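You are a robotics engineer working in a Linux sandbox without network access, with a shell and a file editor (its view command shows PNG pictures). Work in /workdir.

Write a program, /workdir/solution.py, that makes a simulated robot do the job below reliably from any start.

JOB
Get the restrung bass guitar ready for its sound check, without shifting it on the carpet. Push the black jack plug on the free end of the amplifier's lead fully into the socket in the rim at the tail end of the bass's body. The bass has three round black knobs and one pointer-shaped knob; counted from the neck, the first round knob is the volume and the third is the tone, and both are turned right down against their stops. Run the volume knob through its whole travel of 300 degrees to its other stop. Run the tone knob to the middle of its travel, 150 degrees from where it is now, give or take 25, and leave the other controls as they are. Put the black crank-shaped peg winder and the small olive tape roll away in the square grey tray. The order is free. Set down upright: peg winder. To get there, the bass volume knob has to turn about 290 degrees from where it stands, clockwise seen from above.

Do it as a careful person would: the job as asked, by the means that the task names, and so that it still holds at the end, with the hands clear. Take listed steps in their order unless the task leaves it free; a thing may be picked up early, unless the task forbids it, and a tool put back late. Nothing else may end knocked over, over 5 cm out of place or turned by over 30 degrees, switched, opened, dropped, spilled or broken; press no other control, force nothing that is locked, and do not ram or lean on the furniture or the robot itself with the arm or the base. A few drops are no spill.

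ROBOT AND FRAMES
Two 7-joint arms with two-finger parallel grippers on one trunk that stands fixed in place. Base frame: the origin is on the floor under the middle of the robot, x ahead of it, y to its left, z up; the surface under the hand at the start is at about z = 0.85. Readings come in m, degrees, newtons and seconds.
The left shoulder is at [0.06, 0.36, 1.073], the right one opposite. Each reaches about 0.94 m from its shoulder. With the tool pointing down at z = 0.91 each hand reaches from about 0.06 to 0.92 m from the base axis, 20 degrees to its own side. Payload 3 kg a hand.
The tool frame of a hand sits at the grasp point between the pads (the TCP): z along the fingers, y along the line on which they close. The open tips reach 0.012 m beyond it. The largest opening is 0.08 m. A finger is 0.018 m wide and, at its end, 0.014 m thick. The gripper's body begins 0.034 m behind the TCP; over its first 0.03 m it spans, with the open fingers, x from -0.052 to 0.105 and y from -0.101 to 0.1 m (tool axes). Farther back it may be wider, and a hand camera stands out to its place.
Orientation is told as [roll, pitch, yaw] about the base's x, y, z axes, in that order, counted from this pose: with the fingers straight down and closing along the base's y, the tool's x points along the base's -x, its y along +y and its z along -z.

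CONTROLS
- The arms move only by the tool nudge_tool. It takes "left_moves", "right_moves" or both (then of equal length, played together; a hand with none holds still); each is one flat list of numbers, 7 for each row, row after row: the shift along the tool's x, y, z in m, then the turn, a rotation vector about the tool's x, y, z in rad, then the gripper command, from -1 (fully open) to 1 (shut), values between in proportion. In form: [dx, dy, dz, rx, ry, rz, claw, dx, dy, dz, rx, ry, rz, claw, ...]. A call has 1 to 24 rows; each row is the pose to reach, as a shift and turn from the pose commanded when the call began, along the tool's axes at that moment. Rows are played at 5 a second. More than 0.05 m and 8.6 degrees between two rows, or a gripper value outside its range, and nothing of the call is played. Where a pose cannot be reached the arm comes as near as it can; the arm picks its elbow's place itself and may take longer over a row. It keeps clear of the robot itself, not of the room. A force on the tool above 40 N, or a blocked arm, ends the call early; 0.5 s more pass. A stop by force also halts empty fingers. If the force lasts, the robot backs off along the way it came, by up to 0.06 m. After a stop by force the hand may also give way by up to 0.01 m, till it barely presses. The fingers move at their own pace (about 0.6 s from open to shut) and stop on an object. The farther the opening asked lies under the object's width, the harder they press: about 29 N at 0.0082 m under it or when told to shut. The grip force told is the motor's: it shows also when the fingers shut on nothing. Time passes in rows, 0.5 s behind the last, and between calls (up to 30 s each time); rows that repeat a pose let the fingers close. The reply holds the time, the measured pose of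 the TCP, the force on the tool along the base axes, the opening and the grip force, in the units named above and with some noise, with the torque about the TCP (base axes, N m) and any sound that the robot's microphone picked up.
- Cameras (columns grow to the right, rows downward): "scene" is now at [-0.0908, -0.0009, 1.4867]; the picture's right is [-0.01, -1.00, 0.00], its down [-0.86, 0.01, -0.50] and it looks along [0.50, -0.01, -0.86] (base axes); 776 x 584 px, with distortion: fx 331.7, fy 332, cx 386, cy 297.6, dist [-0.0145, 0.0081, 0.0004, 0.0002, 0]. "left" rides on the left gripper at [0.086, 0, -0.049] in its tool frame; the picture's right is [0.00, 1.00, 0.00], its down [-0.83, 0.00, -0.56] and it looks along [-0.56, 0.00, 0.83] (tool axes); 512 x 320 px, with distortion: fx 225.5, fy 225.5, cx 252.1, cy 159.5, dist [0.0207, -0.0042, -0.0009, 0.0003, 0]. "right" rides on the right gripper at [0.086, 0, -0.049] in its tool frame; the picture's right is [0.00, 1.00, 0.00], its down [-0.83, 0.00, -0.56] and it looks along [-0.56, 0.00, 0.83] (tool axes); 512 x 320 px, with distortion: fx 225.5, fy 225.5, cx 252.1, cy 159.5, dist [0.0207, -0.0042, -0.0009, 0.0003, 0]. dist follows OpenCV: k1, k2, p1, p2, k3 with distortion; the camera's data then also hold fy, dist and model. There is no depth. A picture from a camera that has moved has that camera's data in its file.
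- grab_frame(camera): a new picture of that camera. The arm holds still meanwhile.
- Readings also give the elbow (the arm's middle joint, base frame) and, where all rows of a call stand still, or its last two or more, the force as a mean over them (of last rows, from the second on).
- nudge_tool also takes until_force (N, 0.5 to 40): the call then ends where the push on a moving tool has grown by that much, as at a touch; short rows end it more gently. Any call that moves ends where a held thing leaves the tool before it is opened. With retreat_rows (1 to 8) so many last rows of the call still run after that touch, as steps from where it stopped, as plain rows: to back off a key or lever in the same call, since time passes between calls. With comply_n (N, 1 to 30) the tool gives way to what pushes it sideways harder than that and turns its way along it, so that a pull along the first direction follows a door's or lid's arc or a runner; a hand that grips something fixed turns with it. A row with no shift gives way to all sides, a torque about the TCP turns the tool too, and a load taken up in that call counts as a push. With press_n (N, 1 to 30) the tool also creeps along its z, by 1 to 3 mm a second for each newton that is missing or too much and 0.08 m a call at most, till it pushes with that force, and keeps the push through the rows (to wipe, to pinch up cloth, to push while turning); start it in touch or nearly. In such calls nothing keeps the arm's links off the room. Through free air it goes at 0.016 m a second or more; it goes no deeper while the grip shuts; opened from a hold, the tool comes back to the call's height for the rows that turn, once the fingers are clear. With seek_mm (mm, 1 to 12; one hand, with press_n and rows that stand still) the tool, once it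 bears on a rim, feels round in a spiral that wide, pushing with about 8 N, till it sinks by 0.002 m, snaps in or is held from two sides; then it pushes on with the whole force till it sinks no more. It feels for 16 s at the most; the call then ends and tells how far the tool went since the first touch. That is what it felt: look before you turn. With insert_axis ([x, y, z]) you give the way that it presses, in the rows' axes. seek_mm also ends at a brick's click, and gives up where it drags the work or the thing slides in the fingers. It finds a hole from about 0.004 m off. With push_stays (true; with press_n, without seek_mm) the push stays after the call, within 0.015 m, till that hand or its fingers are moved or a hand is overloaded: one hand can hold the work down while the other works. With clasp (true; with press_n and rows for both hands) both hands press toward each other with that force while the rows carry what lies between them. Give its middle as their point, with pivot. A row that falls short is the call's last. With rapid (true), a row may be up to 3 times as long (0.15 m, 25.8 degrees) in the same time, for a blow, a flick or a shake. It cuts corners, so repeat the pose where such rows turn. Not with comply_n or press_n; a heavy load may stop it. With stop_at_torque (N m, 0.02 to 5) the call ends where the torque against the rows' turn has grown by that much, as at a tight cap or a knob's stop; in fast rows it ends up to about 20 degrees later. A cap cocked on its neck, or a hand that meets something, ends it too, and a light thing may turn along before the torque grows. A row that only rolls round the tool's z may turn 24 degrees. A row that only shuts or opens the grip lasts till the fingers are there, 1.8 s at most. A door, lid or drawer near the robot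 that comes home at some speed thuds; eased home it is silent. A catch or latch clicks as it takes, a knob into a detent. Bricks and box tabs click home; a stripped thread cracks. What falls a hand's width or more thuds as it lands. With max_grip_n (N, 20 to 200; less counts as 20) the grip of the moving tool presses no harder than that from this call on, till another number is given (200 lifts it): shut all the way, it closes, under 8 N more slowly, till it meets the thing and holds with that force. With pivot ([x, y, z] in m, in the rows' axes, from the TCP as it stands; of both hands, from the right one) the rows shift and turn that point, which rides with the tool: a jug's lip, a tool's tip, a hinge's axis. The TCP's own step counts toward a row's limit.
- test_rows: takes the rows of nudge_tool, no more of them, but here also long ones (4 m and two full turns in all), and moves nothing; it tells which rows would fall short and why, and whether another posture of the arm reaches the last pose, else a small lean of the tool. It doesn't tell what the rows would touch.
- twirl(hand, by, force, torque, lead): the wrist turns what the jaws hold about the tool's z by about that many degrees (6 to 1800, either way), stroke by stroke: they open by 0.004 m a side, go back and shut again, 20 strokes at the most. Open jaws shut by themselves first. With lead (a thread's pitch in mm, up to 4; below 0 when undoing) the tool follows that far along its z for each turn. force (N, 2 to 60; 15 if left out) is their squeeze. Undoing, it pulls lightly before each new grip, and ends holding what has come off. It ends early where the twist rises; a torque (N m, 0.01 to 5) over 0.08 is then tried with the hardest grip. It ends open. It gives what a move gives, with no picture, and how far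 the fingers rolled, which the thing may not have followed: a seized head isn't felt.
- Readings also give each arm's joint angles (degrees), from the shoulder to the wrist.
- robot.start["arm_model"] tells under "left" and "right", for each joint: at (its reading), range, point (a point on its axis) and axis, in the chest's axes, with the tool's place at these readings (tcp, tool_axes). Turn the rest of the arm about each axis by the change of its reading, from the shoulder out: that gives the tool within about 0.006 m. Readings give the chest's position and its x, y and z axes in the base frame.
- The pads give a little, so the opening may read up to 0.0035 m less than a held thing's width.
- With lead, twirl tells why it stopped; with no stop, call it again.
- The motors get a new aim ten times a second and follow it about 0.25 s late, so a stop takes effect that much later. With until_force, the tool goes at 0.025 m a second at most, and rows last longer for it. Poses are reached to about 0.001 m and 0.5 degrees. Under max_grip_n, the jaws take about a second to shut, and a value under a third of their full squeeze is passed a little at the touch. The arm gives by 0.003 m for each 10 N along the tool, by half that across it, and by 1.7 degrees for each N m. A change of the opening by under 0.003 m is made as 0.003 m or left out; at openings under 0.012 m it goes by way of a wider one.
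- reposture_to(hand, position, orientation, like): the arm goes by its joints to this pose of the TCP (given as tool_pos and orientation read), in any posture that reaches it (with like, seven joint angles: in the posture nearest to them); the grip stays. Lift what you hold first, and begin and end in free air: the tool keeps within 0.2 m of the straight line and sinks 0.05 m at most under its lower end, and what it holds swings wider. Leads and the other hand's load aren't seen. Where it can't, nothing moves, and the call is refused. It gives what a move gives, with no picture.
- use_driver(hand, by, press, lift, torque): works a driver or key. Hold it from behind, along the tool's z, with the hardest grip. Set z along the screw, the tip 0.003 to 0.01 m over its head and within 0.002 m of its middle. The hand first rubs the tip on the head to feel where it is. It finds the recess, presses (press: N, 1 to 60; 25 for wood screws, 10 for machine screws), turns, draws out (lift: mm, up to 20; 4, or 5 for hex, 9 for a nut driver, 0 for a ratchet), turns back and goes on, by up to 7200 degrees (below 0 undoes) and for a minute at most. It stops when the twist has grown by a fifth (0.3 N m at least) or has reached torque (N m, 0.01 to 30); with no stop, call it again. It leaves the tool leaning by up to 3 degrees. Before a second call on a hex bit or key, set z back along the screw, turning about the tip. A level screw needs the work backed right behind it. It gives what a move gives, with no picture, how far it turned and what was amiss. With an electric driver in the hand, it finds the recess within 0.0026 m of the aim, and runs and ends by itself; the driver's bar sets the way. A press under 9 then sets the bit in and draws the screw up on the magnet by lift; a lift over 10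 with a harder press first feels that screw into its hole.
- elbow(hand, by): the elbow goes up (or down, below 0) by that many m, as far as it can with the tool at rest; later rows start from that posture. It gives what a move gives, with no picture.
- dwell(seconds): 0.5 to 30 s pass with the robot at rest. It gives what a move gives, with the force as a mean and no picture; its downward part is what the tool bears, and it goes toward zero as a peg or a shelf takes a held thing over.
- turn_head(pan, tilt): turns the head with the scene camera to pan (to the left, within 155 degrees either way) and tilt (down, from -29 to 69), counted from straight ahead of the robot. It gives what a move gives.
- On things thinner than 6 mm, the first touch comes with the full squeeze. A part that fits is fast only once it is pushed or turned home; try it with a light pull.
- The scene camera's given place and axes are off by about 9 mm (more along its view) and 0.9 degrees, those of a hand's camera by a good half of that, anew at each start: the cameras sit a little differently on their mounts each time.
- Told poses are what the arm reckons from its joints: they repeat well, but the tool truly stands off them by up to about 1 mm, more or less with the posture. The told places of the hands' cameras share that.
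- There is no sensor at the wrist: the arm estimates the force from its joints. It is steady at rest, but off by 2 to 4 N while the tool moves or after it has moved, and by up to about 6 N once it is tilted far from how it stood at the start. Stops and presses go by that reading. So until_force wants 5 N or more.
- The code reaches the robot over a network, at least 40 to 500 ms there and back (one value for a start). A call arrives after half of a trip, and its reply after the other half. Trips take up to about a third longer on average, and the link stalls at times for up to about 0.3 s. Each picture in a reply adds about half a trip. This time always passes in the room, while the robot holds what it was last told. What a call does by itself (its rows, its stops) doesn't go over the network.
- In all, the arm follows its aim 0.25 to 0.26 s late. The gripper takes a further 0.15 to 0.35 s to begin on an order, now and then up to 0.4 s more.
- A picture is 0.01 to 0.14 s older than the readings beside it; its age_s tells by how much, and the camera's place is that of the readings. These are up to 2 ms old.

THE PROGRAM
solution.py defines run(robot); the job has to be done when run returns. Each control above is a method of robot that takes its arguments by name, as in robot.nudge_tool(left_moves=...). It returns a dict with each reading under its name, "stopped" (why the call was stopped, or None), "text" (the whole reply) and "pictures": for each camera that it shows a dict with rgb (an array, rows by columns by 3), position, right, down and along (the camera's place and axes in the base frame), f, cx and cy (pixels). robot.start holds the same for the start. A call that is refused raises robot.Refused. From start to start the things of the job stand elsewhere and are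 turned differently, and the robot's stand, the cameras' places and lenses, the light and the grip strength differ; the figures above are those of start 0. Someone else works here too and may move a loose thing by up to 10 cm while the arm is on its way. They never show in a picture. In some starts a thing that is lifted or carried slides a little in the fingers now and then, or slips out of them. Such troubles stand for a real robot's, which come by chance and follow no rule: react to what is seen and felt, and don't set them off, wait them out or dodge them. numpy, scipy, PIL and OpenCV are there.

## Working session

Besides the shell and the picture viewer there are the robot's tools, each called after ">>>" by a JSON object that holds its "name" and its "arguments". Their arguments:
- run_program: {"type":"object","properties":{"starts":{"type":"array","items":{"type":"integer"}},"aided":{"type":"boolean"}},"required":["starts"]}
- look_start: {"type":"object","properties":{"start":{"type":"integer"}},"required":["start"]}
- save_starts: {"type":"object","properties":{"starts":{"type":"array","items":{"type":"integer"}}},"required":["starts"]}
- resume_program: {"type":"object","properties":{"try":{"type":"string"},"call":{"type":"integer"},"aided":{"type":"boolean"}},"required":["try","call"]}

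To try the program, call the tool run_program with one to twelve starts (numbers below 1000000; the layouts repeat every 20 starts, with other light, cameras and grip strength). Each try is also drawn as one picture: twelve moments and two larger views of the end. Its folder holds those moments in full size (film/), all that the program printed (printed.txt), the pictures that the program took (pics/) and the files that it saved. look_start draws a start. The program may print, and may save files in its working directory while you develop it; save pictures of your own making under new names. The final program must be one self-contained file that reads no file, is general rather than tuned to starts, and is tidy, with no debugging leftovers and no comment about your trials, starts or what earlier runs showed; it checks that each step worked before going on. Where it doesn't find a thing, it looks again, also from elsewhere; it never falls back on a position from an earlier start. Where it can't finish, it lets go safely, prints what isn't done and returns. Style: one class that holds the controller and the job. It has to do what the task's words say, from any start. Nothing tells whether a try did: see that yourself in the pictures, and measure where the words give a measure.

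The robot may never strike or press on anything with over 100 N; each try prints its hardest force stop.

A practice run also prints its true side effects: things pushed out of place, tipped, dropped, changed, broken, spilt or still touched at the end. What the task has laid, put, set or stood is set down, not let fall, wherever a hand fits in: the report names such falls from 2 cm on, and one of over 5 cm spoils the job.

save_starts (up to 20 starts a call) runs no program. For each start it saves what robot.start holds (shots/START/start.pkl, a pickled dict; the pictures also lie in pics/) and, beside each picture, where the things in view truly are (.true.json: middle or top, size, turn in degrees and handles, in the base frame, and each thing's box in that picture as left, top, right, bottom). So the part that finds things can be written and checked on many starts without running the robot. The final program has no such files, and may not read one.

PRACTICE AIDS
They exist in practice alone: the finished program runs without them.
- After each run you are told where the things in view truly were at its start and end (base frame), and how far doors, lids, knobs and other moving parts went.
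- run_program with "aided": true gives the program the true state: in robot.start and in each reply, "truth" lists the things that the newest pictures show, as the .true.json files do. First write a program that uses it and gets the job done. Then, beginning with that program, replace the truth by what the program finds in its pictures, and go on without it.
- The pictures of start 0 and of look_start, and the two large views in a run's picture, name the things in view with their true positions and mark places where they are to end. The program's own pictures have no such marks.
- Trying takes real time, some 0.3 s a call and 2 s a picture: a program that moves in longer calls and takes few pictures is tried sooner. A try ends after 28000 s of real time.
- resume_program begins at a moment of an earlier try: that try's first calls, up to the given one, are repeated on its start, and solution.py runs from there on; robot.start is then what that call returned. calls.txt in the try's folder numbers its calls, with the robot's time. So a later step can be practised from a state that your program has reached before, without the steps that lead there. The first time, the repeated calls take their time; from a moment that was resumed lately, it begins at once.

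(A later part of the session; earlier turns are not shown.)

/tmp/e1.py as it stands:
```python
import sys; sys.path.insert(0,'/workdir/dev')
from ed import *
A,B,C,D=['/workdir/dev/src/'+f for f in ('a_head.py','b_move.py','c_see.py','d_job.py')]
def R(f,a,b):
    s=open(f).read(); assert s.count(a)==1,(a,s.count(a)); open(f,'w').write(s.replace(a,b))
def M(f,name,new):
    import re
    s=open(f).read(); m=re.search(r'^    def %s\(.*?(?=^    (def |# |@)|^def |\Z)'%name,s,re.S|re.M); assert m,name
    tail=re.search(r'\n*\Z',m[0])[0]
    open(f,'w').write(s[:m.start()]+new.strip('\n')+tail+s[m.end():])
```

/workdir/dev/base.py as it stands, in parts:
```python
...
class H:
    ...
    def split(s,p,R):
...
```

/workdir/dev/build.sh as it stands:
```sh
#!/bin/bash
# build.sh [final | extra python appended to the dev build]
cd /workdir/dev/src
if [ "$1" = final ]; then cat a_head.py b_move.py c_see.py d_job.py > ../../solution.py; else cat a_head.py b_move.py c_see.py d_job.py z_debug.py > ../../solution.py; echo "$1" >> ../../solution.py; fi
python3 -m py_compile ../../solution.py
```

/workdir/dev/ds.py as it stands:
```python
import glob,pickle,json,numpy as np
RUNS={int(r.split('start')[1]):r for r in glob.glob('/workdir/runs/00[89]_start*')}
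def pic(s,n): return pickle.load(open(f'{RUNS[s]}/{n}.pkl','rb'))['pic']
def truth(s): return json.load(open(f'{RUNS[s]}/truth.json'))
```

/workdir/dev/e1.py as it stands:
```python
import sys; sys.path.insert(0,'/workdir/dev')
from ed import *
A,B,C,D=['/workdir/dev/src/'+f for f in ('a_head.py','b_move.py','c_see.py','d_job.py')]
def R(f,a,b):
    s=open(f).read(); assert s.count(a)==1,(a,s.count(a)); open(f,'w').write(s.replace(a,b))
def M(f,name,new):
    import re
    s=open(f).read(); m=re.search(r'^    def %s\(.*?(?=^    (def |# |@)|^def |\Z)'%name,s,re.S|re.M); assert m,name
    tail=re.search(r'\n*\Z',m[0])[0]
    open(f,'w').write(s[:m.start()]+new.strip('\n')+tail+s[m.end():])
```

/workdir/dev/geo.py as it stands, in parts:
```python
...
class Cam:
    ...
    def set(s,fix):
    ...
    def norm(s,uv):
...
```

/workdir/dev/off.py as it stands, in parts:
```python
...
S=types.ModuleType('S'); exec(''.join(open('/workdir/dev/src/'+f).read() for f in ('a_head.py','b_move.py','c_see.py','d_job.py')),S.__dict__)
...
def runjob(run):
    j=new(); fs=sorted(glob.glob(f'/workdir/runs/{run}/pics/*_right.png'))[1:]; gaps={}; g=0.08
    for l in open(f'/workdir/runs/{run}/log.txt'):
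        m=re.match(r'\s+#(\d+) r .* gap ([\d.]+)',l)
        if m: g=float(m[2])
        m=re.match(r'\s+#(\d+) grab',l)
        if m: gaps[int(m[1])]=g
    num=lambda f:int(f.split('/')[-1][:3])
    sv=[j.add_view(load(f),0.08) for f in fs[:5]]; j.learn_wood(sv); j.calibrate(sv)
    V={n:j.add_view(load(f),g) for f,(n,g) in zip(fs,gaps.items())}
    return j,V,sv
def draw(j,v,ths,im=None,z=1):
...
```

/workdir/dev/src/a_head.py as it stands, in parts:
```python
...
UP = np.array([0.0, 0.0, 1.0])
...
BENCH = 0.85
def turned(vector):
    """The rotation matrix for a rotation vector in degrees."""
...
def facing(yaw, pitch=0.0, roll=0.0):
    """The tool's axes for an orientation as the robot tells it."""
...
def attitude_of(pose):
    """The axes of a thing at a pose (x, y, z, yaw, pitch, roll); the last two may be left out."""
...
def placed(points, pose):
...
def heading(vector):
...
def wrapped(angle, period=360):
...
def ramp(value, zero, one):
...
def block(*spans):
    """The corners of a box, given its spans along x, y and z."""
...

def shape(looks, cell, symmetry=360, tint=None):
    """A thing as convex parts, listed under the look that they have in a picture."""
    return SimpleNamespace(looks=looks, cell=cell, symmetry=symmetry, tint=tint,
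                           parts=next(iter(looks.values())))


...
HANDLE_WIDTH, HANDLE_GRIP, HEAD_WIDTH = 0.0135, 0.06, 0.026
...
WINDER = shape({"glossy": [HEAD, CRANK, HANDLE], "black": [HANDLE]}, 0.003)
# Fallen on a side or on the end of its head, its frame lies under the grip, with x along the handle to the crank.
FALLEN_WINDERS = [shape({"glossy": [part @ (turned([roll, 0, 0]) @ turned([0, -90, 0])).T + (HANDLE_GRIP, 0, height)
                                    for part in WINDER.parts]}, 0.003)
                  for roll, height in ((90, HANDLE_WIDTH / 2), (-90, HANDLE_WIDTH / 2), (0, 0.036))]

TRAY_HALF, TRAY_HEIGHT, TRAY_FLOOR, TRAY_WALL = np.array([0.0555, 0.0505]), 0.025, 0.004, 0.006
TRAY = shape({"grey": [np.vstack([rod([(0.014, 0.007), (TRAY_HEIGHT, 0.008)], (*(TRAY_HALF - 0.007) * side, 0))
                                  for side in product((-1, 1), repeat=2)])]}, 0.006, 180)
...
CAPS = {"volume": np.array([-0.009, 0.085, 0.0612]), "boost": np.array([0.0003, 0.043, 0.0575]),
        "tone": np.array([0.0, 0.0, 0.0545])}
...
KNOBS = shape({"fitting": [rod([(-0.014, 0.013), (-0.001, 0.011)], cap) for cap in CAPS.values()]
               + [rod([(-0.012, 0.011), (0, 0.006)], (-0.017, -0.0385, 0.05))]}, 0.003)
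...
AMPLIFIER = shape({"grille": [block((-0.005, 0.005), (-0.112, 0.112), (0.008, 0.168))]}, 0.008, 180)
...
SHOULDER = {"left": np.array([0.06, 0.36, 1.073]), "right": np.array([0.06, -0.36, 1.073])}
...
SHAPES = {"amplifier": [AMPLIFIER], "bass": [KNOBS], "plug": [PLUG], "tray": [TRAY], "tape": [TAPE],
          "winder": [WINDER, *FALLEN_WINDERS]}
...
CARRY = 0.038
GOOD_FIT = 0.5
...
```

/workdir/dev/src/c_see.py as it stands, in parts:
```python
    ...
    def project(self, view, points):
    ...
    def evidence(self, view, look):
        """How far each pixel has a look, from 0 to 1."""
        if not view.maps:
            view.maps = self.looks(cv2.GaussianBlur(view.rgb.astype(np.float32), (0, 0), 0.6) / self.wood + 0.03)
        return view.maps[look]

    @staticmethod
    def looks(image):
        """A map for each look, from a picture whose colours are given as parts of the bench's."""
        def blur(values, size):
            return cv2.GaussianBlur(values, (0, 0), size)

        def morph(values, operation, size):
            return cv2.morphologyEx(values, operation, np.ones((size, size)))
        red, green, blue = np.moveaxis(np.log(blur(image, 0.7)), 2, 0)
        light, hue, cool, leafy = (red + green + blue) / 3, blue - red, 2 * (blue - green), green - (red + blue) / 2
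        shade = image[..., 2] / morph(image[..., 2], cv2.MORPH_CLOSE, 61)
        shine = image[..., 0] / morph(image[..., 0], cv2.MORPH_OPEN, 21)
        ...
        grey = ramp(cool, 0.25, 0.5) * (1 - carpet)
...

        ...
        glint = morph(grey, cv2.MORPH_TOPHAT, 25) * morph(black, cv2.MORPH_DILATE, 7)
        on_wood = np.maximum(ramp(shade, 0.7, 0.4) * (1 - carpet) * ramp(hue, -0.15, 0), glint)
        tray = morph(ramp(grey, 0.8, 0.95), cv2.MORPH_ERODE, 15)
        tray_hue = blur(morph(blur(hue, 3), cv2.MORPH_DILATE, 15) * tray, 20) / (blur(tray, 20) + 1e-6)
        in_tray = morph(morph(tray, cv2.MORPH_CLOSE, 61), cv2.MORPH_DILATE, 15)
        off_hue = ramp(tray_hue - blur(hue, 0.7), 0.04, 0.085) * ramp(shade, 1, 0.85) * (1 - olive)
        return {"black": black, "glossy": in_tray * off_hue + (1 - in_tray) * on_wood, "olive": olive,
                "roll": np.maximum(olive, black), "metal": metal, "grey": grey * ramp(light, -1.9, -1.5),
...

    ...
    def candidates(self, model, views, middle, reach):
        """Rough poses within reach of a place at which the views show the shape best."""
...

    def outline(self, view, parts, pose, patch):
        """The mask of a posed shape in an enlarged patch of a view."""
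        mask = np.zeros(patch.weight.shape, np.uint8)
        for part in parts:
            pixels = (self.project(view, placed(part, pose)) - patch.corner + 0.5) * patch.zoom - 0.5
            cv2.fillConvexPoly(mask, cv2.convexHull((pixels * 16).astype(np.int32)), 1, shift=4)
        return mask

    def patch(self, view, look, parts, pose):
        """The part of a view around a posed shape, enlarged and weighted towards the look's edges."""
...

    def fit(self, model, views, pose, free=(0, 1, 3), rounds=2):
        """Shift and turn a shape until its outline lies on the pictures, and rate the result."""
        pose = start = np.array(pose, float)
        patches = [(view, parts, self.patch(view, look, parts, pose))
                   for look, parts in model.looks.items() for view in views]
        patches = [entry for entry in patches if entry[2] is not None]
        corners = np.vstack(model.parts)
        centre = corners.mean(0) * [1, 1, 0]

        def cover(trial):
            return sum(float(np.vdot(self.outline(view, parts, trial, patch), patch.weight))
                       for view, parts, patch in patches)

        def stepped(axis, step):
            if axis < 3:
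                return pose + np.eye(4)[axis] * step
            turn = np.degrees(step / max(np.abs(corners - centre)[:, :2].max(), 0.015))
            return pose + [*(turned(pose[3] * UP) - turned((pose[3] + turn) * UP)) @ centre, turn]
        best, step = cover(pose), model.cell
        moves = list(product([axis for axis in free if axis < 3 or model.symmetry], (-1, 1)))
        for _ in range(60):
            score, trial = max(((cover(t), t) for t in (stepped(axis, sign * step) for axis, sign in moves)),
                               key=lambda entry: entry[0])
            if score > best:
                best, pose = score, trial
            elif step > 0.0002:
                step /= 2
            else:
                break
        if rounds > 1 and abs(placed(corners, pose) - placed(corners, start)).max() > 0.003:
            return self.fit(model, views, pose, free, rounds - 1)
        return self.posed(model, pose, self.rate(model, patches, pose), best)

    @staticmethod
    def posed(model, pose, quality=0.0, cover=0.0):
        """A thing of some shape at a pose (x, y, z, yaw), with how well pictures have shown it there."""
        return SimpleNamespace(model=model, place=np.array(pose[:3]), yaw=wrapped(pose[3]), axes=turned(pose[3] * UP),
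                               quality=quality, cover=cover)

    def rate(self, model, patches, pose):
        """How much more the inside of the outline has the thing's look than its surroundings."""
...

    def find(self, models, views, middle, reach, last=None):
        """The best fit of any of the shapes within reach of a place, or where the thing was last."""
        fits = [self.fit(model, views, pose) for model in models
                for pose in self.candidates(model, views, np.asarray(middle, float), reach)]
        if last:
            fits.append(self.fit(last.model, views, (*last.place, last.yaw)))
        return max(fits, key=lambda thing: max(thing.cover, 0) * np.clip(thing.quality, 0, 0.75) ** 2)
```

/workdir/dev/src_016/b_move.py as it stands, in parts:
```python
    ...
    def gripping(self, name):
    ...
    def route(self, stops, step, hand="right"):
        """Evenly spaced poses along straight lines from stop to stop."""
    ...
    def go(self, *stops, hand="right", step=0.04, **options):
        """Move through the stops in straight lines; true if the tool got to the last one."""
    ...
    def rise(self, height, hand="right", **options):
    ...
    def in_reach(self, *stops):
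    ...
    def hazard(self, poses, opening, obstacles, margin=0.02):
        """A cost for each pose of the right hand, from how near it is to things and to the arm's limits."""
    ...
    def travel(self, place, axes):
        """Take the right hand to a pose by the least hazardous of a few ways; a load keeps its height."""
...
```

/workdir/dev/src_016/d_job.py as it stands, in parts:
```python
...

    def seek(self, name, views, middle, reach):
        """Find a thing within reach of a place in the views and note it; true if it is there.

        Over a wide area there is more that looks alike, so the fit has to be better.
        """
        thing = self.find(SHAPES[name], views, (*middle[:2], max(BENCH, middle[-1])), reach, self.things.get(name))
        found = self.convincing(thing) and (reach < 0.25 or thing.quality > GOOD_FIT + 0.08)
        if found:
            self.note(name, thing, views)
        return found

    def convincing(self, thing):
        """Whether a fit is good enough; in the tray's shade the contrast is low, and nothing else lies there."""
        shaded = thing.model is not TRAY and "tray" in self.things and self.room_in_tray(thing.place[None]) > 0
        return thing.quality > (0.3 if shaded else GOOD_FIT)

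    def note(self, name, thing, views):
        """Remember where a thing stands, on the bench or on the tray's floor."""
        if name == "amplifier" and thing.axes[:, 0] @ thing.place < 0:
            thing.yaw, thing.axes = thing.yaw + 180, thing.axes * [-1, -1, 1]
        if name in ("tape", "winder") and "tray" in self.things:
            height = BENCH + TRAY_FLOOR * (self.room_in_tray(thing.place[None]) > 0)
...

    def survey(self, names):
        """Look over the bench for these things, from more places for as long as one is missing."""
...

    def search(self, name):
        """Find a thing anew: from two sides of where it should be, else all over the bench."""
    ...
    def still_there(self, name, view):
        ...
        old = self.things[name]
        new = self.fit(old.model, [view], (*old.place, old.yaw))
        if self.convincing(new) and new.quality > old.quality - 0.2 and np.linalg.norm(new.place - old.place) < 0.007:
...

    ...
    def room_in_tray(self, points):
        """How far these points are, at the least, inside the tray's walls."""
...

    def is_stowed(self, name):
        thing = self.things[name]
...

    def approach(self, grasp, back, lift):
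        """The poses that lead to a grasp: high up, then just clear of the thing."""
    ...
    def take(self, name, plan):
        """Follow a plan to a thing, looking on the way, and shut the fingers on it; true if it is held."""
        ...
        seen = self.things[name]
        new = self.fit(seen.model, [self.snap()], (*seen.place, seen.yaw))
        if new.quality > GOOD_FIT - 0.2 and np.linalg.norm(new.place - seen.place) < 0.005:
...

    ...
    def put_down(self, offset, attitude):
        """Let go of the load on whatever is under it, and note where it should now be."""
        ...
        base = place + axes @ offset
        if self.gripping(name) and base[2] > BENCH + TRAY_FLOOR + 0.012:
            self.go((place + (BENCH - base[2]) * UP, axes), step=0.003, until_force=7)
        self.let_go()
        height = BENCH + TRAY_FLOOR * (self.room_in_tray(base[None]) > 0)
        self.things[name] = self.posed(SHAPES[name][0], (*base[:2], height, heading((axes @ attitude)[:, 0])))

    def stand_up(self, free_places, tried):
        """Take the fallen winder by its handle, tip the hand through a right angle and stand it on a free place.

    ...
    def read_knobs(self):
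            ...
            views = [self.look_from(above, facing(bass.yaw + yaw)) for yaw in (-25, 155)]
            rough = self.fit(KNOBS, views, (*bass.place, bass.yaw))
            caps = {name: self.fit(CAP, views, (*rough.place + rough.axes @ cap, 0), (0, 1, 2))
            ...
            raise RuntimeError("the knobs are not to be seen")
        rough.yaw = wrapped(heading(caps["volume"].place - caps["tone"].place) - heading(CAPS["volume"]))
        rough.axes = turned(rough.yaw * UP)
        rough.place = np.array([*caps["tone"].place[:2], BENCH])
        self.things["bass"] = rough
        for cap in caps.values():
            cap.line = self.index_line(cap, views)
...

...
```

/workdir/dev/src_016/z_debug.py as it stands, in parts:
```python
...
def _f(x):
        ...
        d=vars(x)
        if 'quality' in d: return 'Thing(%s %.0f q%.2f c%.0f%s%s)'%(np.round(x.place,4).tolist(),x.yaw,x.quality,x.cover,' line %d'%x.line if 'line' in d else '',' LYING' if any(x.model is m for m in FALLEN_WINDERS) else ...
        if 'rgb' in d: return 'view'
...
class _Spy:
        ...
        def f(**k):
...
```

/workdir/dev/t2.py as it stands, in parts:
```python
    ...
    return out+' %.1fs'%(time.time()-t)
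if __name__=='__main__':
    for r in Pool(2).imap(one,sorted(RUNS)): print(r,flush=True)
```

View /tmp/m.png

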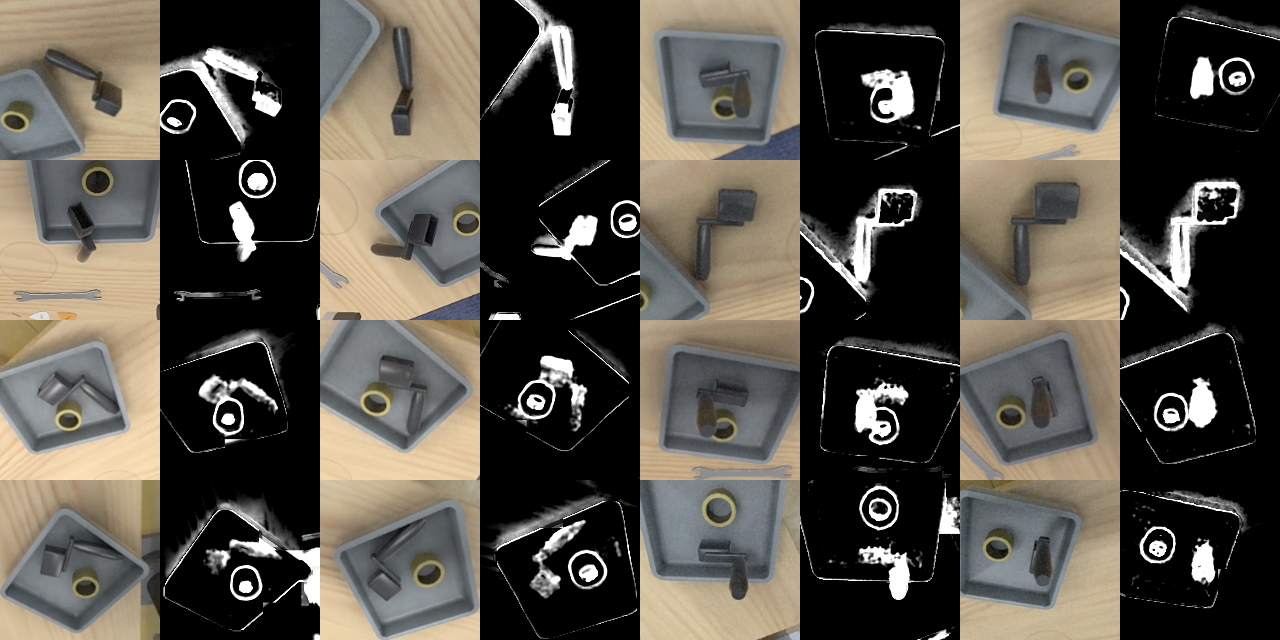

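```bash
cd /workdir/dev; cat > /tmp/p.py <<'E'
from e1 import *
R(C,'''            view.maps = self.looks(cv2.GaussianBlur(view.rgb.astype(np.float32), (0, 0), 0.6) / self.wood + 0.03)
''','''            image = cv2.GaussianBlur(view.rgb.astype(np.float32), (0, 0), 0.6) / self.wood + 0.03
            view.maps = self.looks(image, int(0.02 * view.lens[0, 0] / max(view.place[2] - BENCH, 0.08)) * 2 + 1)
''')
R(C,'''    def looks(image):
        """A map for each look, from a picture whose colours are given as parts of the bench's."""
''','''    def looks(image, span):
        """A map for each look, from colours given as parts of the bench's; span is half a tray's width in pixels."""
''')
R(C,'''        tray = morph(ramp(grey, 0.8, 0.95), cv2.MORPH_ERODE, 15)
        tray_hue = blur(morph(blur(hue, 3), cv2.MORPH_DILATE, 15) * tray, 20) / (blur(tray, 20) + 1e-6)
        in_tray = morph(morph(tray, cv2.MORPH_CLOSE, 61), cv2.MORPH_DILATE, 15)
        off_hue = ramp(tray_hue - blur(hue, 0.7), 0.04, 0.085) * ramp(shade, 1, 0.85) * (1 - olive)
''','''        plain = morph(ramp(grey, 0.8, 0.95), cv2.MORPH_OPEN, 15)
        solid = morph(plain, cv2.MORPH_CLOSE, span)
        in_tray = solid * morph(morph(solid, cv2.MORPH_OPEN, span), cv2.MORPH_DILATE, span)
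        tray_hue = blur(morph(blur(hue, 3), cv2.MORPH_DILATE, 15) * plain, 20) / (blur(plain, 20) + 1e-6)
        off_hue = ramp(tray_hue - blur(hue, 0.7), 0.035, 0.075) * ramp(shade, 1, 0.85) * (1 - olive)
''')
M(C,'fit','''
    def fit(self, model, views, pose, free=(0, 1, 3), rounds=2):
        """Change the free parts of a shape's pose until its outline lies on the pictures, and rate the result."""
        pose = start = np.pad(np.array(pose, float), (0, 6 - len(pose)))
        patches = [(view, parts, self.patch(view, look, parts, pose))
                   for look, parts in model.looks.items() for view in views]
        patches = [entry for entry in patches if entry[2] is not None]
        corners = np.vstack(model.parts)
        centre = corners.mean(0)

        def cover(trial):
            return sum(float(np.vdot(self.outline(view, parts, trial, patch), patch.weight))
                       for view, parts, patch in patches)

        def stepped(axis, step):
            if axis < 3:
                return pose + np.eye(6)[axis] * step
            trial = pose + np.eye(6)[axis] * np.degrees(step / max(abs(corners - centre)[:, :2].max(), 0.015))
            trial[:3] += placed(centre, pose) - placed(centre, trial)
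            return trial
        best, step = cover(pose), model.cell
        moves = list(product([axis for axis in free if axis < 3 or model.symmetry], (-1, 1)))
        for _ in range(60):
            score, trial = max(((cover(t), t) for t in (stepped(axis, sign * step) for axis, sign in moves)),
                               key=lambda entry: entry[0])
            if score > best:
                best, pose = score, trial
            elif step > 0.0002:
                step /= 2
            else:
                break
        if rounds > 1 and abs(placed(corners, pose) - placed(corners, start)).max() > 0.003:
            return self.fit(model, views, pose, free, rounds - 1)
        return self.posed(model, pose, self.rate(model, patches, pose), best)
''')
M(C,'posed','''
    def posed(model, pose, quality=0.0, cover=0.0):
        """A thing of some shape at a pose, with how well pictures have shown it there."""
        return SimpleNamespace(model=model, pose=np.array(pose), place=np.array(pose[:3]), yaw=wrapped(pose[3]),
                               axes=attitude_of(pose), quality=quality, cover=cover)
''')
M(C,'outline','''
    def outline(self, view, parts, pose, patch):
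        """The mask of a posed shape in an enlarged patch of a view."""
        mask = np.zeros(patch.weight.shape, np.uint8)
        pixels = (self.project(view, placed(np.vstack(parts), pose)) - patch.corner + 0.5) * patch.zoom - 0.5
        for part in np.split((pixels * 16).astype(np.int32), np.cumsum([len(part) for part in parts[:-1]], dtype=int)):
            cv2.fillConvexPoly(mask, cv2.convexHull(part), 1, shift=4)
        return mask
''')
M(C,'find','''
    def find(self, models, views, middle, reach, last=None):
        """The best fit of any of the shapes within reach of a place, or where the thing was last.

        A shape that may lean on something is free to tilt, given more than one view.
        """
        def worth(thing):
            return max(thing.cover, 0) * np.clip(thing.quality, 0, 0.75) ** 2
        fits = [self.fit(model, views, pose) for model in models
                for pose in self.candidates(model, views, np.asarray(middle, float), reach)]
        if last:
            fits.append(self.fit(last.model, views, last.pose))
        fits.sort(key=worth, reverse=True)
        if len(views) > 1 and (fits[0].model.leans or fits[0].quality < GOOD_FIT):
            fits += [self.fit(thing.model, views, thing.pose, range(6), 3) for thing in fits[:4] if thing.model.leans]
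        return max(fits, key=worth)
''')
R(A,'def shape(looks, cell, symmetry=360, tint=None):','def shape(looks, cell, symmetry=360, tint=None, leans=False):')
R(A,'symmetry=symmetry, tint=tint,','symmetry=symmetry, tint=tint, leans=leans,')
R(A,'''for part in WINDER.parts]}, 0.003)
''','''for part in WINDER.parts]}, 0.003, leans=True)
''')
R(D,'''            thing.yaw, thing.axes = thing.yaw + 180, thing.axes * [-1, -1, 1]
        if name in ("tape", "winder") and "tray" in self.things:''','''            thing = self.posed(AMPLIFIER, (*thing.place, thing.yaw + 180), thing.quality)
        if name in ("tape", "winder") and "tray" in self.things and not thing.model.leans:''')
R(D,'(*old.place, old.yaw))','old.pose)')
R(D,'(*seen.place, seen.yaw))','seen.pose)')
R(D,'self.fit(KNOBS, views, (*bass.place, bass.yaw))','self.fit(KNOBS, views, bass.pose)')
R(D,'''        rough.yaw = wrapped(heading(caps["volume"].place - caps["tone"].place) - heading(CAPS["volume"]))
        rough.axes = turned(rough.yaw * UP)
        rough.place = np.array([*caps["tone"].place[:2], BENCH])
        self.things["bass"] = rough
''','''        yaw = heading(caps["volume"].place - caps["tone"].place) - heading(CAPS["volume"])
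        self.things["bass"] = self.posed(KNOBS, (*caps["tone"].place[:2], BENCH, yaw), rough.quality)
''')
E
PYTHONPATH=. python3 /tmp/p.py; cat > t18.py <<'E'
from off import *
from multiprocessing import Pool
cv2.setNumThreads(1)
def desc(t,truth):
    pts=S.placed(np.vstack(t.model.parts),t.pose); idx=[t.model is m for m in S.SHAPES['winder']].index(True)
    mid=S.placed((lambda p:(p.min(0)+p.max(0))/2)(np.vstack(t.model.parts)),t.pose)
    return 'm%d err%s tilt%s q%.2f c%d'%(idx,np.round((mid-truth)*1000).astype(int).tolist(),np.round(t.pose[4:]).astype(int).tolist(),t.quality,t.cover)
def one(run):
    j,V,sv=runjob(run); L=open(f'/workdir/runs/{run}/log.txt').read().split('\n'); ks=[]; out=[]; tr=None; seen=set()
    for l in L:
        m=re.match(r'\s+#(\d+) grab',l)
        if m: ks.append(int(m[1]))
        m=re.search(r'peg (\[.*?\]) (\S+) (\d+)',l)
        if m: tr=np.array(eval(m[1])); tilt=int(m[3])
        if 'seek([winder])' in l and len(ks)>5 and tuple(tr) not in seen and all(V[k].place[2]>1.02 for k in ks[-2:]):
            seen.add(tuple(tr)); t0=time.time()
            t=j.find(S.SHAPES['winder'],[V[k] for k in ks[-2:]],(tr[0]+0.02,tr[1]-0.02,0.854 if tr[2] in(0.891,0.861) else 0.85),0.1)
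            out.append('%s true tilt %d z%.3f: %s %.1fs'%(ks[-2:],tilt,tr[2],desc(t,tr),time.time()-t0))
    return run+' '+'\n            '.join(out)
if __name__=='__main__':
    runs=[f.split('/')[-2] for f in sorted(glob.glob('/workdir/runs/%s*/log.txt'%sys.argv[1]))]
    for r in Pool(2).imap(one,runs): print(r,flush=True)
E
python3 t18.py '01[35678]'
```

```text
013_start42 [49, 51] true tilt 0 z0.891: m0 err[-1, -3, 0] tilt[0, 0] q0.64 c459 1.1s
013_start43 [49, 51] true tilt 0 z0.891: m0 err[-2, 1, 0] tilt[0, 0] q0.67 c797 1.1s
013_start44 [59, 61] true tilt 0 z0.891: m0 err[4, 2, 0] tilt[0, 0] q0.55 c409 1.1s
013_start45 [49, 51] true tilt 0 z0.891: m0 err[1, -1, 0] tilt[0, 0] q0.63 c461 1.1s
013_start46 [49, 51] true tilt 0 z0.891: m0 err[-2, 2, 0] tilt[0, 0] q0.68 c662 1.1s
013_start47 [49, 51] true tilt 0 z0.891: m0 err[3, -1, 0] tilt[0, 0] q0.54 c558 1.1s
013_start48 [49, 51] true tilt 0 z0.891: m0 err[2, 1, 0] tilt[0, 0] q0.67 c557 1.0s
013_start49 [49, 51] true tilt 0 z0.891: m0 err[3, 3, 0] tilt[0, 0] q0.61 c553 1.1s
015_start50 [63, 65] true tilt 90 z0.857: m2 err[-1, 1, 0] tilt[0, 0] q0.69 c568 1.6s
015_start51 [63, 65] true tilt 90 z0.857: m2 err[1, 0, -4] tilt[0, 0] q0.80 c600 1.7s
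            [82, 84] true tilt 0 z0.887: m0 err[0, -1, 0] tilt[0, 0] q0.56 c290 1.0s
            [102, 104] true tilt 0 z0.891: m0 err[2, 0, 0] tilt[0, 0] q0.59 c543 1.2s
015_start52 [63, 65] true tilt 90 z0.857: m1 err[-2, 1, 0] tilt[0, 0] q0.77 c566 1.4s
            [72, 74] true tilt 90 z0.857: m1 err[-1, 0, 0] tilt[0, -1] q0.75 c719 1.1s
            [90, 92] true tilt 90 z0.857: m1 err[-2, 1, 0] tilt[1, 0] q0.82 c784 1.2s
            [106, 108] true tilt 90 z0.857: m1 err[-2, 0, 0] tilt[2, 2] q0.81 c644 1.6s
            [124, 126] true tilt 0 z0.887: m0 err[-1, 0, 0] tilt[0, 0] q0.67 c507 1.2s
            [144, 146] true tilt 0 z0.891: m0 err[-2, 0, 0] tilt[0, 0] q0.58 c551 0.9s
015_start53 [63, 65] true tilt 90 z0.857: m1 err[-2, -2, 0] tilt[-1, -2] q0.76 c637 1.3s
            [81, 83] true tilt 0 z0.887: m0 err[-1, -2, 0] tilt[0, 0] q0.62 c450 1.1s
            [101, 103] true tilt 0 z0.891: m0 err[-1, -2, 0] tilt[0, 0] q0.61 c542 1.1s
016_start55 [49, 51] true tilt 0 z0.891: m0 err[-2, 2, 0] tilt[0, 0] q0.64 c584 0.9s
016_start61 [49, 51] true tilt 0 z0.891: m0 err[-1, 1, 0] tilt[0, 0] q0.64 c572 1.1s
016_start67 [39, 41] true tilt 0 z0.891: m0 err[-1, -2, 0] tilt[0, 0] q0.66 c530 1.2s
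016_start71 [49, 51] true tilt 0 z0.891: m0 err[-1, 0, 0] tilt[0, 0] q0.66 c665 1.1s
016_start72 [31, 34] true tilt 0 z0.887: m0 err[1, 1, 0] tilt[0, 0] q0.44 c69 0.9s
            [49, 51] true tilt 0 z0.891: m0 err[0, 2, 0] tilt[0, 0] q0.64 c550 1.1s
016_start74 [65, 67] true tilt 0 z0.891: m0 err[-2, 4, 0] tilt[0, 0] q0.63 c508 1.1s
016_start78 [49, 51] true tilt 0 z0.891: m0 err[0, 1, 0] tilt[0, 0] q0.59 c451 1.0s
016_start79 [49, 51] true tilt 0 z0.891: m0 err[-1, 1, 0] tilt[0, 0] q0.73 c606 0.9s
017_start50 [63, 65] true tilt 90 z0.872: m2 err[-3, -29, -18] tilt[-20, 33] q0.49 c349 1.4s
018_start51 [49, 51] true tilt 123 z0.864: m1 err[2, 1, -2] tilt[-33, -56] q0.79 c443 1.5s
            [107, 109] true tilt 121 z0.860: m3 err[0, 0, 1] tilt[-30, -1] q0.81 c708 1.4s
            [125, 127] true tilt 0 z0.887: m0 err[1, 1, 0] tilt[0, 0] q0.67 c446 1.1s
            [145, 147] true tilt 0 z0.891: m0 err[2, 0, 0] tilt[0, 0] q0.69 c627 1.0s
018_start52 [49, 51] true tilt 90 z0.861: m1 err[-2, 1, 0] tilt[0, 0] q0.64 c363 1.2s
018_start53 [49, 51] true tilt 90 z0.861: m1 err[1, -1, -5] tilt[0, -9] q0.53 c226 1.2s
```

```bash
cd /workdir/dev; cat > t19.py <<'E'
from off import *
import PIL.Image
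j,V,sv=runjob('017_start50'); vs=[V[63],V[65]]; M=S.FALLEN_WINDERS[2]
for p in j.candidates(M,vs,np.array([0.468,-0.639,0.85]),0.1):
    t=j.fit(M,vs,p); print(np.round(p,3),np.round(t.pose,3),round(t.quality,2),round(t.cover))
best=None
for yaw in range(0,360,30):
    a=S.turned(yaw*S.UP); t=j.fit(M,vs,(*(np.array([0.448,-0.619,0.85])-a@[0.023,0,0]),yaw))
    if best is None or t.cover>best.cover: best=t
print(np.round(best.pose,3),best.quality,best.cover)
PIL.Image.fromarray(np.hstack([draw(j,v,[best],z=2)[:420,300:750] for v in vs]+[draw(j,v,[best],np.dstack([(j.evidence(v,'glossy')*255).astype(np.uint8)]*3),z=2)[:420,300:750] for v in vs[:1]])).save('/tmp/m.png')
E
rm -f /tmp/m.png; python3 t19.py
```

```text
[  0.459  -0.597   0.85  235.714] [  0.46   -0.598   0.85  234.358   0.      0.   ] 0.37 273
[ 0.438 -0.699  0.85  96.429] [ 0.432 -0.689  0.85  89.873  0.     0.   ] 0.37 206
[ 0.435 -0.612  0.85  32.143] [ 0.434 -0.626  0.85  46.611  0.     0.   ] 0.24 59
[ 0.414 -0.657  0.85  53.571] [ 0.42  -0.656  0.85  62.614  0.     0.   ] 0.23 -35
[  0.46   -0.598   0.85  234.961   0.      0.   ] 0.3600272834300995 271.9933624267578
```

View /tmp/m.png

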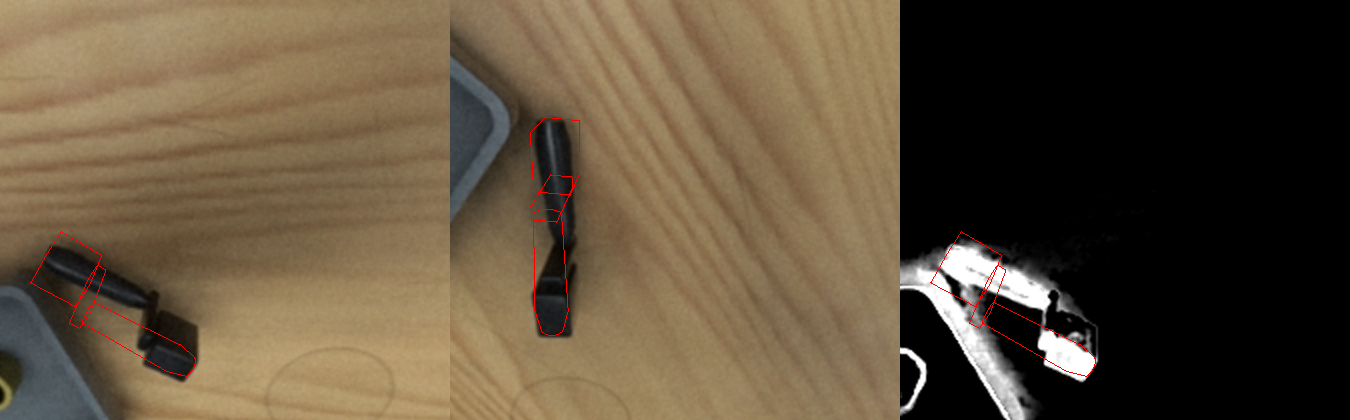

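```bash
cd /workdir/dev; cat > /tmp/p.py <<'E'
from e1 import *
R(C,' * ramp(hue, -0.15, 0), glint)',', glint)')
R(A,'''# Fallen on a side or on the end of its head, its frame lies under the grip, with x along the handle to the crank.
''','''# Fallen, it rests one of four ways round; its frame then lies under the grip, with x along the handle to the crank.
''')
R(A,'''for roll, height in ((90, HANDLE_WIDTH / 2), (-90, HANDLE_WIDTH / 2), (0, 0.036))]''','''for roll, height in ((90, 0.0065), (-90, 0.0065), (180, 0.0065), (0, 0.036))]''')
M(D,'stand_up','''
    def holds_on_fallen(self):
        """Ways to take the fallen winder; only the first, by the handle, lets the hand stand it up."""
        winder, obstacles = self.things["winder"], self.obstacles(["winder"])
        head, _, handle = (part.mean(0) for part in winder.model.parts)
        along = attitude_of(winder.pose[:5])
        holds = [(handle * [0, 1, 1], along, turn, pitch, HANDLE_WIDTH) for turn, pitch in ((0, -15), (180, 0))]
        holds += [(head + [shift, 0, 0], winder.axes, turn, 0, HEAD_WIDTH)
                  for turn, shift in ((0, 0.004), (180, 0.004), (90, -0.002), (-90, -0.002))]
        floor = BENCH + TRAY_FLOOR * (self.room_in_tray(winder.place[None]) > 0)
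        plans = []
        for point, frame, turn, pitch, width in holds:
            axes, opening = frame @ facing(turn, pitch), width + 0.012
            place = placed(point, winder.pose) - 0.008 * axes[:, 2]
            tips = block((-0.009, 0.009), (-opening / 2 - 0.014, opening / 2 + 0.014), (0.012,)) @ axes.T + place
            path = self.approach((place + max(floor + 0.0015 - tips[:, 2].min(), 0) * UP, axes), 0, 0.026)
            cost = self.hazard(path, opening, obstacles, 0.008).max() + 4 * bool(plans) + 20 * (1 + axes[2, 2])
            plans.append(SimpleNamespace(cost=cost, path=path, opening=opening, number=len(plans)))
        return plans

    def stand_up(self, free_places, tried):
        """Take the fallen winder and stand it on a free place, or else lay it there, turned to suit the next try."""
        plan = min(self.holds_on_fallen(), key=lambda plan: plan.cost + 6 * tried.count(plan.number))
        tried.append(plan.number)
        if not self.take("winder", plan):
            return
        tried.clear()
        winder, obstacles, (place, axes) = self.things["winder"], self.obstacles(), self.pose()
        points = (placed(np.vstack(winder.model.parts), winder.pose) - place) @ axes
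        level = attitude_of(winder.pose[:5]).T @ axes
        tip = turned([0, 90 * (plan.number == 0), 0])

        def over(base, axes, gap):
            return np.array([*base[:2], BENCH + gap - (points @ axes[2]).min()]), axes
        self.rise(over(place, axes, CARRY)[0][2], step=0.012)
        ways = []
        for base, yaw in product([winder.place, *free_places], range(-90, 181, 15)):
            flat = turned((heading(base - SHOULDER["right"]) + yaw) * UP) @ level
            stops = [over(base, flat, CARRY), over(base, flat @ tip, 0.015), over(base, flat @ tip, -0.002)]
            cost = (self.hazard(self.route(stops, 0.04), plan.opening, obstacles).max() + abs(yaw - 80) / 60
                    + 20 * ramp(np.linalg.norm(obstacles[:, :2] - base[:2], axis=1).min(), 0.075, 0.03))
            ways.append((cost, stops))
        ways = [stops for _, stops in sorted(ways, key=lambda way: way[0])[:12]]
        above, near, end = next((stops for stops in ways if self.in_reach(*stops)), ways[0])
        if self.travel(*above) and self.gripping("winder") and self.go(near, step=0.015):
            self.go(end, step=0.003, until_force=7)
        self.put_down(points[(points @ self.pose()[1][2]).argmin()], np.eye(3))
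''')
R(D,'''        return thing.quality > (0.3 if shaded else GOOD_FIT)''','''        return thing.quality > GOOD_FIT - 0.12 * shaded''')
R(D,'''(reach < 0.25 or thing.quality > GOOD_FIT + 0.08)''','''(reach < 0.2 or thing.quality > GOOD_FIT + 0.08 + 0.08 * thing.model.leans)''')
E
PYTHONPATH=. python3 /tmp/p.py; python3 t18.py '01[5678]'; python3 t2.py | sed -E 's/.*\| (tap.*)/\1/'
```

```text
015_start50 [63, 65] true tilt 90 z0.857: m2 err[0, 0, -1] tilt[2, 0] q0.71 c625 1.6s
015_start51 [63, 65] true tilt 90 z0.857: m2 err[2, 0, -5] tilt[1, -1] q0.82 c665 2.1s
            [82, 84] true tilt 0 z0.887: m0 err[-1, -2, 0] tilt[0, 0] q0.77 c795 1.2s
            [102, 104] true tilt 0 z0.891: m0 err[2, 0, 0] tilt[0, 0] q0.59 c543 1.4s
015_start52 [63, 65] true tilt 90 z0.857: m1 err[-1, 1, -1] tilt[0, 0] q0.81 c656 2.1s
            [72, 74] true tilt 90 z0.857: m1 err[-1, 1, 0] tilt[1, 2] q0.78 c813 1.3s
            [90, 92] true tilt 90 z0.857: m1 err[-2, 1, -1] tilt[0, 0] q0.81 c841 1.6s
            [106, 108] true tilt 90 z0.857: m1 err[-2, 0, 0] tilt[0, 0] q0.84 c769 2.0s
            [124, 126] true tilt 0 z0.887: m0 err[-1, 0, 0] tilt[0, 0] q0.85 c1077 1.3s
            [144, 146] true tilt 0 z0.891: m0 err[-2, 0, 0] tilt[0, 0] q0.59 c559 1.3s
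015_start53 [63, 65] true tilt 90 z0.857: m1 err[-2, -2, -1] tilt[1, 0] q0.78 c727 1.7s
            [81, 83] true tilt 0 z0.887: m0 err[-1, -2, 0] tilt[0, 0] q0.77 c939 1.4s
            [101, 103] true tilt 0 z0.891: m0 err[-1, -2, 0] tilt[0, 0] q0.61 c546 1.2s
016_start55 [49, 51] true tilt 0 z0.891: m0 err[-2, 2, 0] tilt[0, 0] q0.64 c584 1.4s
016_start61 [49, 51] true tilt 0 z0.891: m0 err[-1, 1, 0] tilt[0, 0] q0.64 c575 1.3s
016_start67 [39, 41] true tilt 0 z0.891: m0 err[-1, -1, 0] tilt[0, 0] q0.66 c540 1.4s
016_start71 [49, 51] true tilt 0 z0.891: m0 err[-1, -1, 0] tilt[0, 0] q0.66 c676 1.3s
016_start72 [31, 34] true tilt 0 z0.887: m0 err[1, 1, 0] tilt[0, 0] q0.54 c223 1.1s
            [49, 51] true tilt 0 z0.891: m0 err[0, 2, 0] tilt[0, 0] q0.64 c550 1.2s
016_start74 [65, 67] true tilt 0 z0.891: m0 err[-2, 4, 0] tilt[0, 0] q0.63 c508 1.2s
016_start78 [49, 51] true tilt 0 z0.891: m0 err[0, 1, 0] tilt[0, 0] q0.59 c452 1.1s
016_start79 [49, 51] true tilt 0 z0.891: m0 err[-1, 1, 0] tilt[0, 0] q0.73 c607 1.2s
017_start50 [63, 65] true tilt 90 z0.872: m3 err[-1, 1, -1] tilt[0, 0] q0.73 c783 1.4s
018_start51 [49, 51] true tilt 123 z0.864: m1 err[2, 1, -2] tilt[-33, -58] q0.84 c518 1.7s
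            [107, 109] true tilt 121 z0.860: m4 err[0, 0, 0] tilt[-29, 2] q0.83 c839 1.6s
            [125, 127] true tilt 0 z0.887: m0 err[1, 1, 0] tilt[0, 0] q0.87 c1008 1.2s
            [145, 147] true tilt 0 z0.891: m0 err[2, 0, 0] tilt[0, 0] q0.69 c646 1.3s
018_start52 [49, 51] true tilt 90 z0.861: m1 err[-1, 1, -1] tilt[0, -1] q0.64 c370 1.5s
018_start53 [49, 51] true tilt 90 z0.861: m4 err[-132, 21, 18] tilt[-17, -20] q0.46 c409 1.6s
tap [1, 2]  q0.76 | win [1, 2] -0 q0.73 5.1s
tap [-1, 1]  q0.77 | win [-1, 1] 1 q0.68 5.0s
tap [2, 0]  q0.78 | win [2, -1] -0 q0.84 5.1s
tap [-1, -2]  q0.85 | win [-1, -1] -1 q0.76 5.4s
tap [1, 0]  q0.74 | win [1, -1] 2 q0.83 5.0s
tap [2, 2]  q0.74 | win [2, 1] 1 q0.77 5.7s
tap [0, -1]  q0.85 | win [1, -1] -1 q0.66 5.0s
tap [-1, -1]  q0.84 | win [-1, -1] 0 q0.72 4.9s
tap [0, 2]  q0.77 | win [-1, 2] 2 q0.71 4.9s
tap [0, 0]  q0.75 | win [-1, -1] 0 q0.79 5.2s
tap [-3, 1]  q0.77 | win [-2, 0] -0 q0.70 5.2s
tap [1, 2]  q0.82 | win [2, 2] -1 q0.72 4.9s
tap [0, 0]  q0.67 | win [-1, -1] -2 q0.79 4.9s
tap [1, 0]  q0.82 | win [0, 1] -0 q0.76 5.1s
tap [1, 3]  q0.81 | win [1, 3] -0 q0.83 5.1s
tap [-2, 1]  q0.79 | win [-2, 1] 0 q0.80 5.1s
tap [1, 1]  q0.67 | win [1, 0] 0 q0.83 5.3s
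tap [-2, 0]  q0.86 | win [-1, 1] -1 q0.82 5.2s
tap [0, -2]  q0.88 | win [0, -2] -1 q0.88 5.0s
tap [-1, -1]  q0.68 | win [1, -2] -1 q0.79 4.9s
```

```bash
cd /workdir/dev; cat > /tmp/p.py <<'E'
from e1 import *
M(D,'seek','''
    def seek(self, name, views, middle, reach):
        """Find a thing within reach of a place in the views and note it; true if it is there."""
        thing = self.find(SHAPES[name], views, (*middle[:2], max(BENCH, middle[-1])), reach, self.things.get(name))
        found = self.convincing(thing, reach)
        if found:
            self.note(name, thing, views)
        return found
''')
M(D,'convincing','''
    def convincing(self, thing, reach=0):
        """Whether a fit is good enough: in the tray the contrast is low, and a wide area holds look-alikes."""
        shaded = thing.model is not TRAY and "tray" in self.things and self.room_in_tray(thing.place[None]) > 0
        doubt = int(reach > 0.25) + int(reach > 0.2 and thing.model.leans)
        return thing.quality > GOOD_FIT - 0.12 * shaded + 0.08 * doubt
''')
R(C,'''            return max(thing.cover, 0) * np.clip(thing.quality, 0, 0.75) ** 2
''','''            return self.convincing(thing, reach), max(thing.cover, 0) * np.clip(thing.quality, 0, 0.75) ** 2
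''')
R(C,'''(fits[0].model.leans or fits[0].quality < GOOD_FIT)''','''(fits[0].model.leans or not self.convincing(fits[0], reach))''')
R(D,'''self.find(SHAPES[name], views, (*middle[:2], max(BENCH, middle[-1])), reach, self.things.get(name))''','''self.find(SHAPES[name], views, (*middle[:2], self.floor(middle)), reach, self.things.get(name))''')
R(D,'''    def is_stowed(self''','''    def floor(self, place):
        """The height of what lies under a place: the bench or the tray's floor."""
        inside = "tray" in self.things and self.room_in_tray(np.array([[*place[:2], BENCH]])) > 0
        return BENCH + TRAY_FLOOR * inside

    def is_stowed(self''')
R(D,'''        shaded = thing.model is not TRAY and "tray" in self.things and self.room_in_tray(thing.place[None]) > 0
''','''        shaded = thing.model is not TRAY and self.floor(thing.place) > BENCH
''')
M(D,'seek','''
    def seek(self, name, views, middle, reach):
        """Find a thing within reach of a place in the views and note it; true if it is there."""
        small = name in ("tape", "winder")
        thing = self.find(SHAPES[name], views, (*middle[:2], self.floor(middle) if small else BENCH), reach,
                          self.things.get(name))
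        if not self.convincing(thing, reach):
            return False
        if small and not thing.model.leans and thing.place[2] != self.floor(thing.place):
            thing = self.fit(thing.model, views, (*thing.place[:2], self.floor(thing.place), thing.yaw))
        if name == "amplifier" and thing.axes[:, 0] @ thing.place < 0:
            thing = self.posed(AMPLIFIER, (*thing.place, thing.yaw + 180), thing.quality)
        self.things[name] = thing
        return True
''')
s=open(D).read(); a=s.index('    def note('); b=s.index('    def survey('); open(D,'w').write(s[:a]+s[b:])
R(D,'''        floor = BENCH + TRAY_FLOOR * (self.room_in_tray(winder.place[None]) > 0)
        plans = []''','''        plans = []''')
R(D,'''            path = self.approach((place + max(floor + 0.0015 - tips[:, 2].min(), 0) * UP, axes), 0, 0.026)
''','''            place += max(self.floor(place) + 0.0015 - tips[:, 2].min(), 0) * UP
            path = self.approach((place, axes), 0, 0.026)
''')
R(D,'''        height = BENCH + TRAY_FLOOR * (self.room_in_tray(base[None]) > 0)
        self.things[name] = self.posed(SHAPES[name][0], (*base[:2], height, heading((axes @ attitude)[:, 0])))''','''        self.things[name] = self.posed(SHAPES[name][0], (*base[:2], self.floor(base), heading((axes @ attitude)[:, 0])))''')
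R(D,'''base[2] > BENCH + TRAY_FLOOR + 0.012:''','''base[2] > self.floor(base) + 0.012:''')
E
PYTHONPATH=. python3 /tmp/p.py; sed -i "s/' LYING' if any(x.model is m for m in FALLEN_WINDERS) else ''/' LYING%d %s'%([x.model is m for m in FALLEN_WINDERS].index(True),np.round(x.pose[4:])) if x.model.leans else ''/" src/z_debug.py; ./build.sh "$(cat drop2.txt)"; python3 t2.py | head -3
```

```text
20 | amp [3, 3] 0 q0.83 | bas [1, 1] 0 q0.83 | plu [0, 0] -0 q0.84 | tra [2, 2] -0 q0.93 | tap [1, 2]  q0.76 | win [1, 2] -0 q0.73 5.1s
21 | amp [2, 4] -0 q0.80 | bas [-1, 1] 0 q0.82 | plu [-1, 0] 0 q0.85 | tra [-1, 1] 0 q0.93 | tap [-1, 1]  q0.77 | win [-1, 1] 1 q0.68 5.2s
22 | amp [1, -2] -1 q0.84 | bas [2, -2] 1 q0.84 | plu [0, -2] -0 q0.79 | tra [1, -1] 0 q0.97 | tap [2, 0]  q0.78 | win [2, -1] -0 q0.84 5.0sTraceback (most recent call last):
  File "/workdir/dev/t2.py", line 20, in <module>
    for r in Pool(2).imap(one,sorted(RUNS)): print(r,flush=True)
                                             ~~~~~^^^^^^^^^^^^^^
BrokenPipeError: [Errno 32] Broken pipe
Exception ignored on flushing sys.stdout:
BrokenPipeError: [Errno 32] Broken pipe
```

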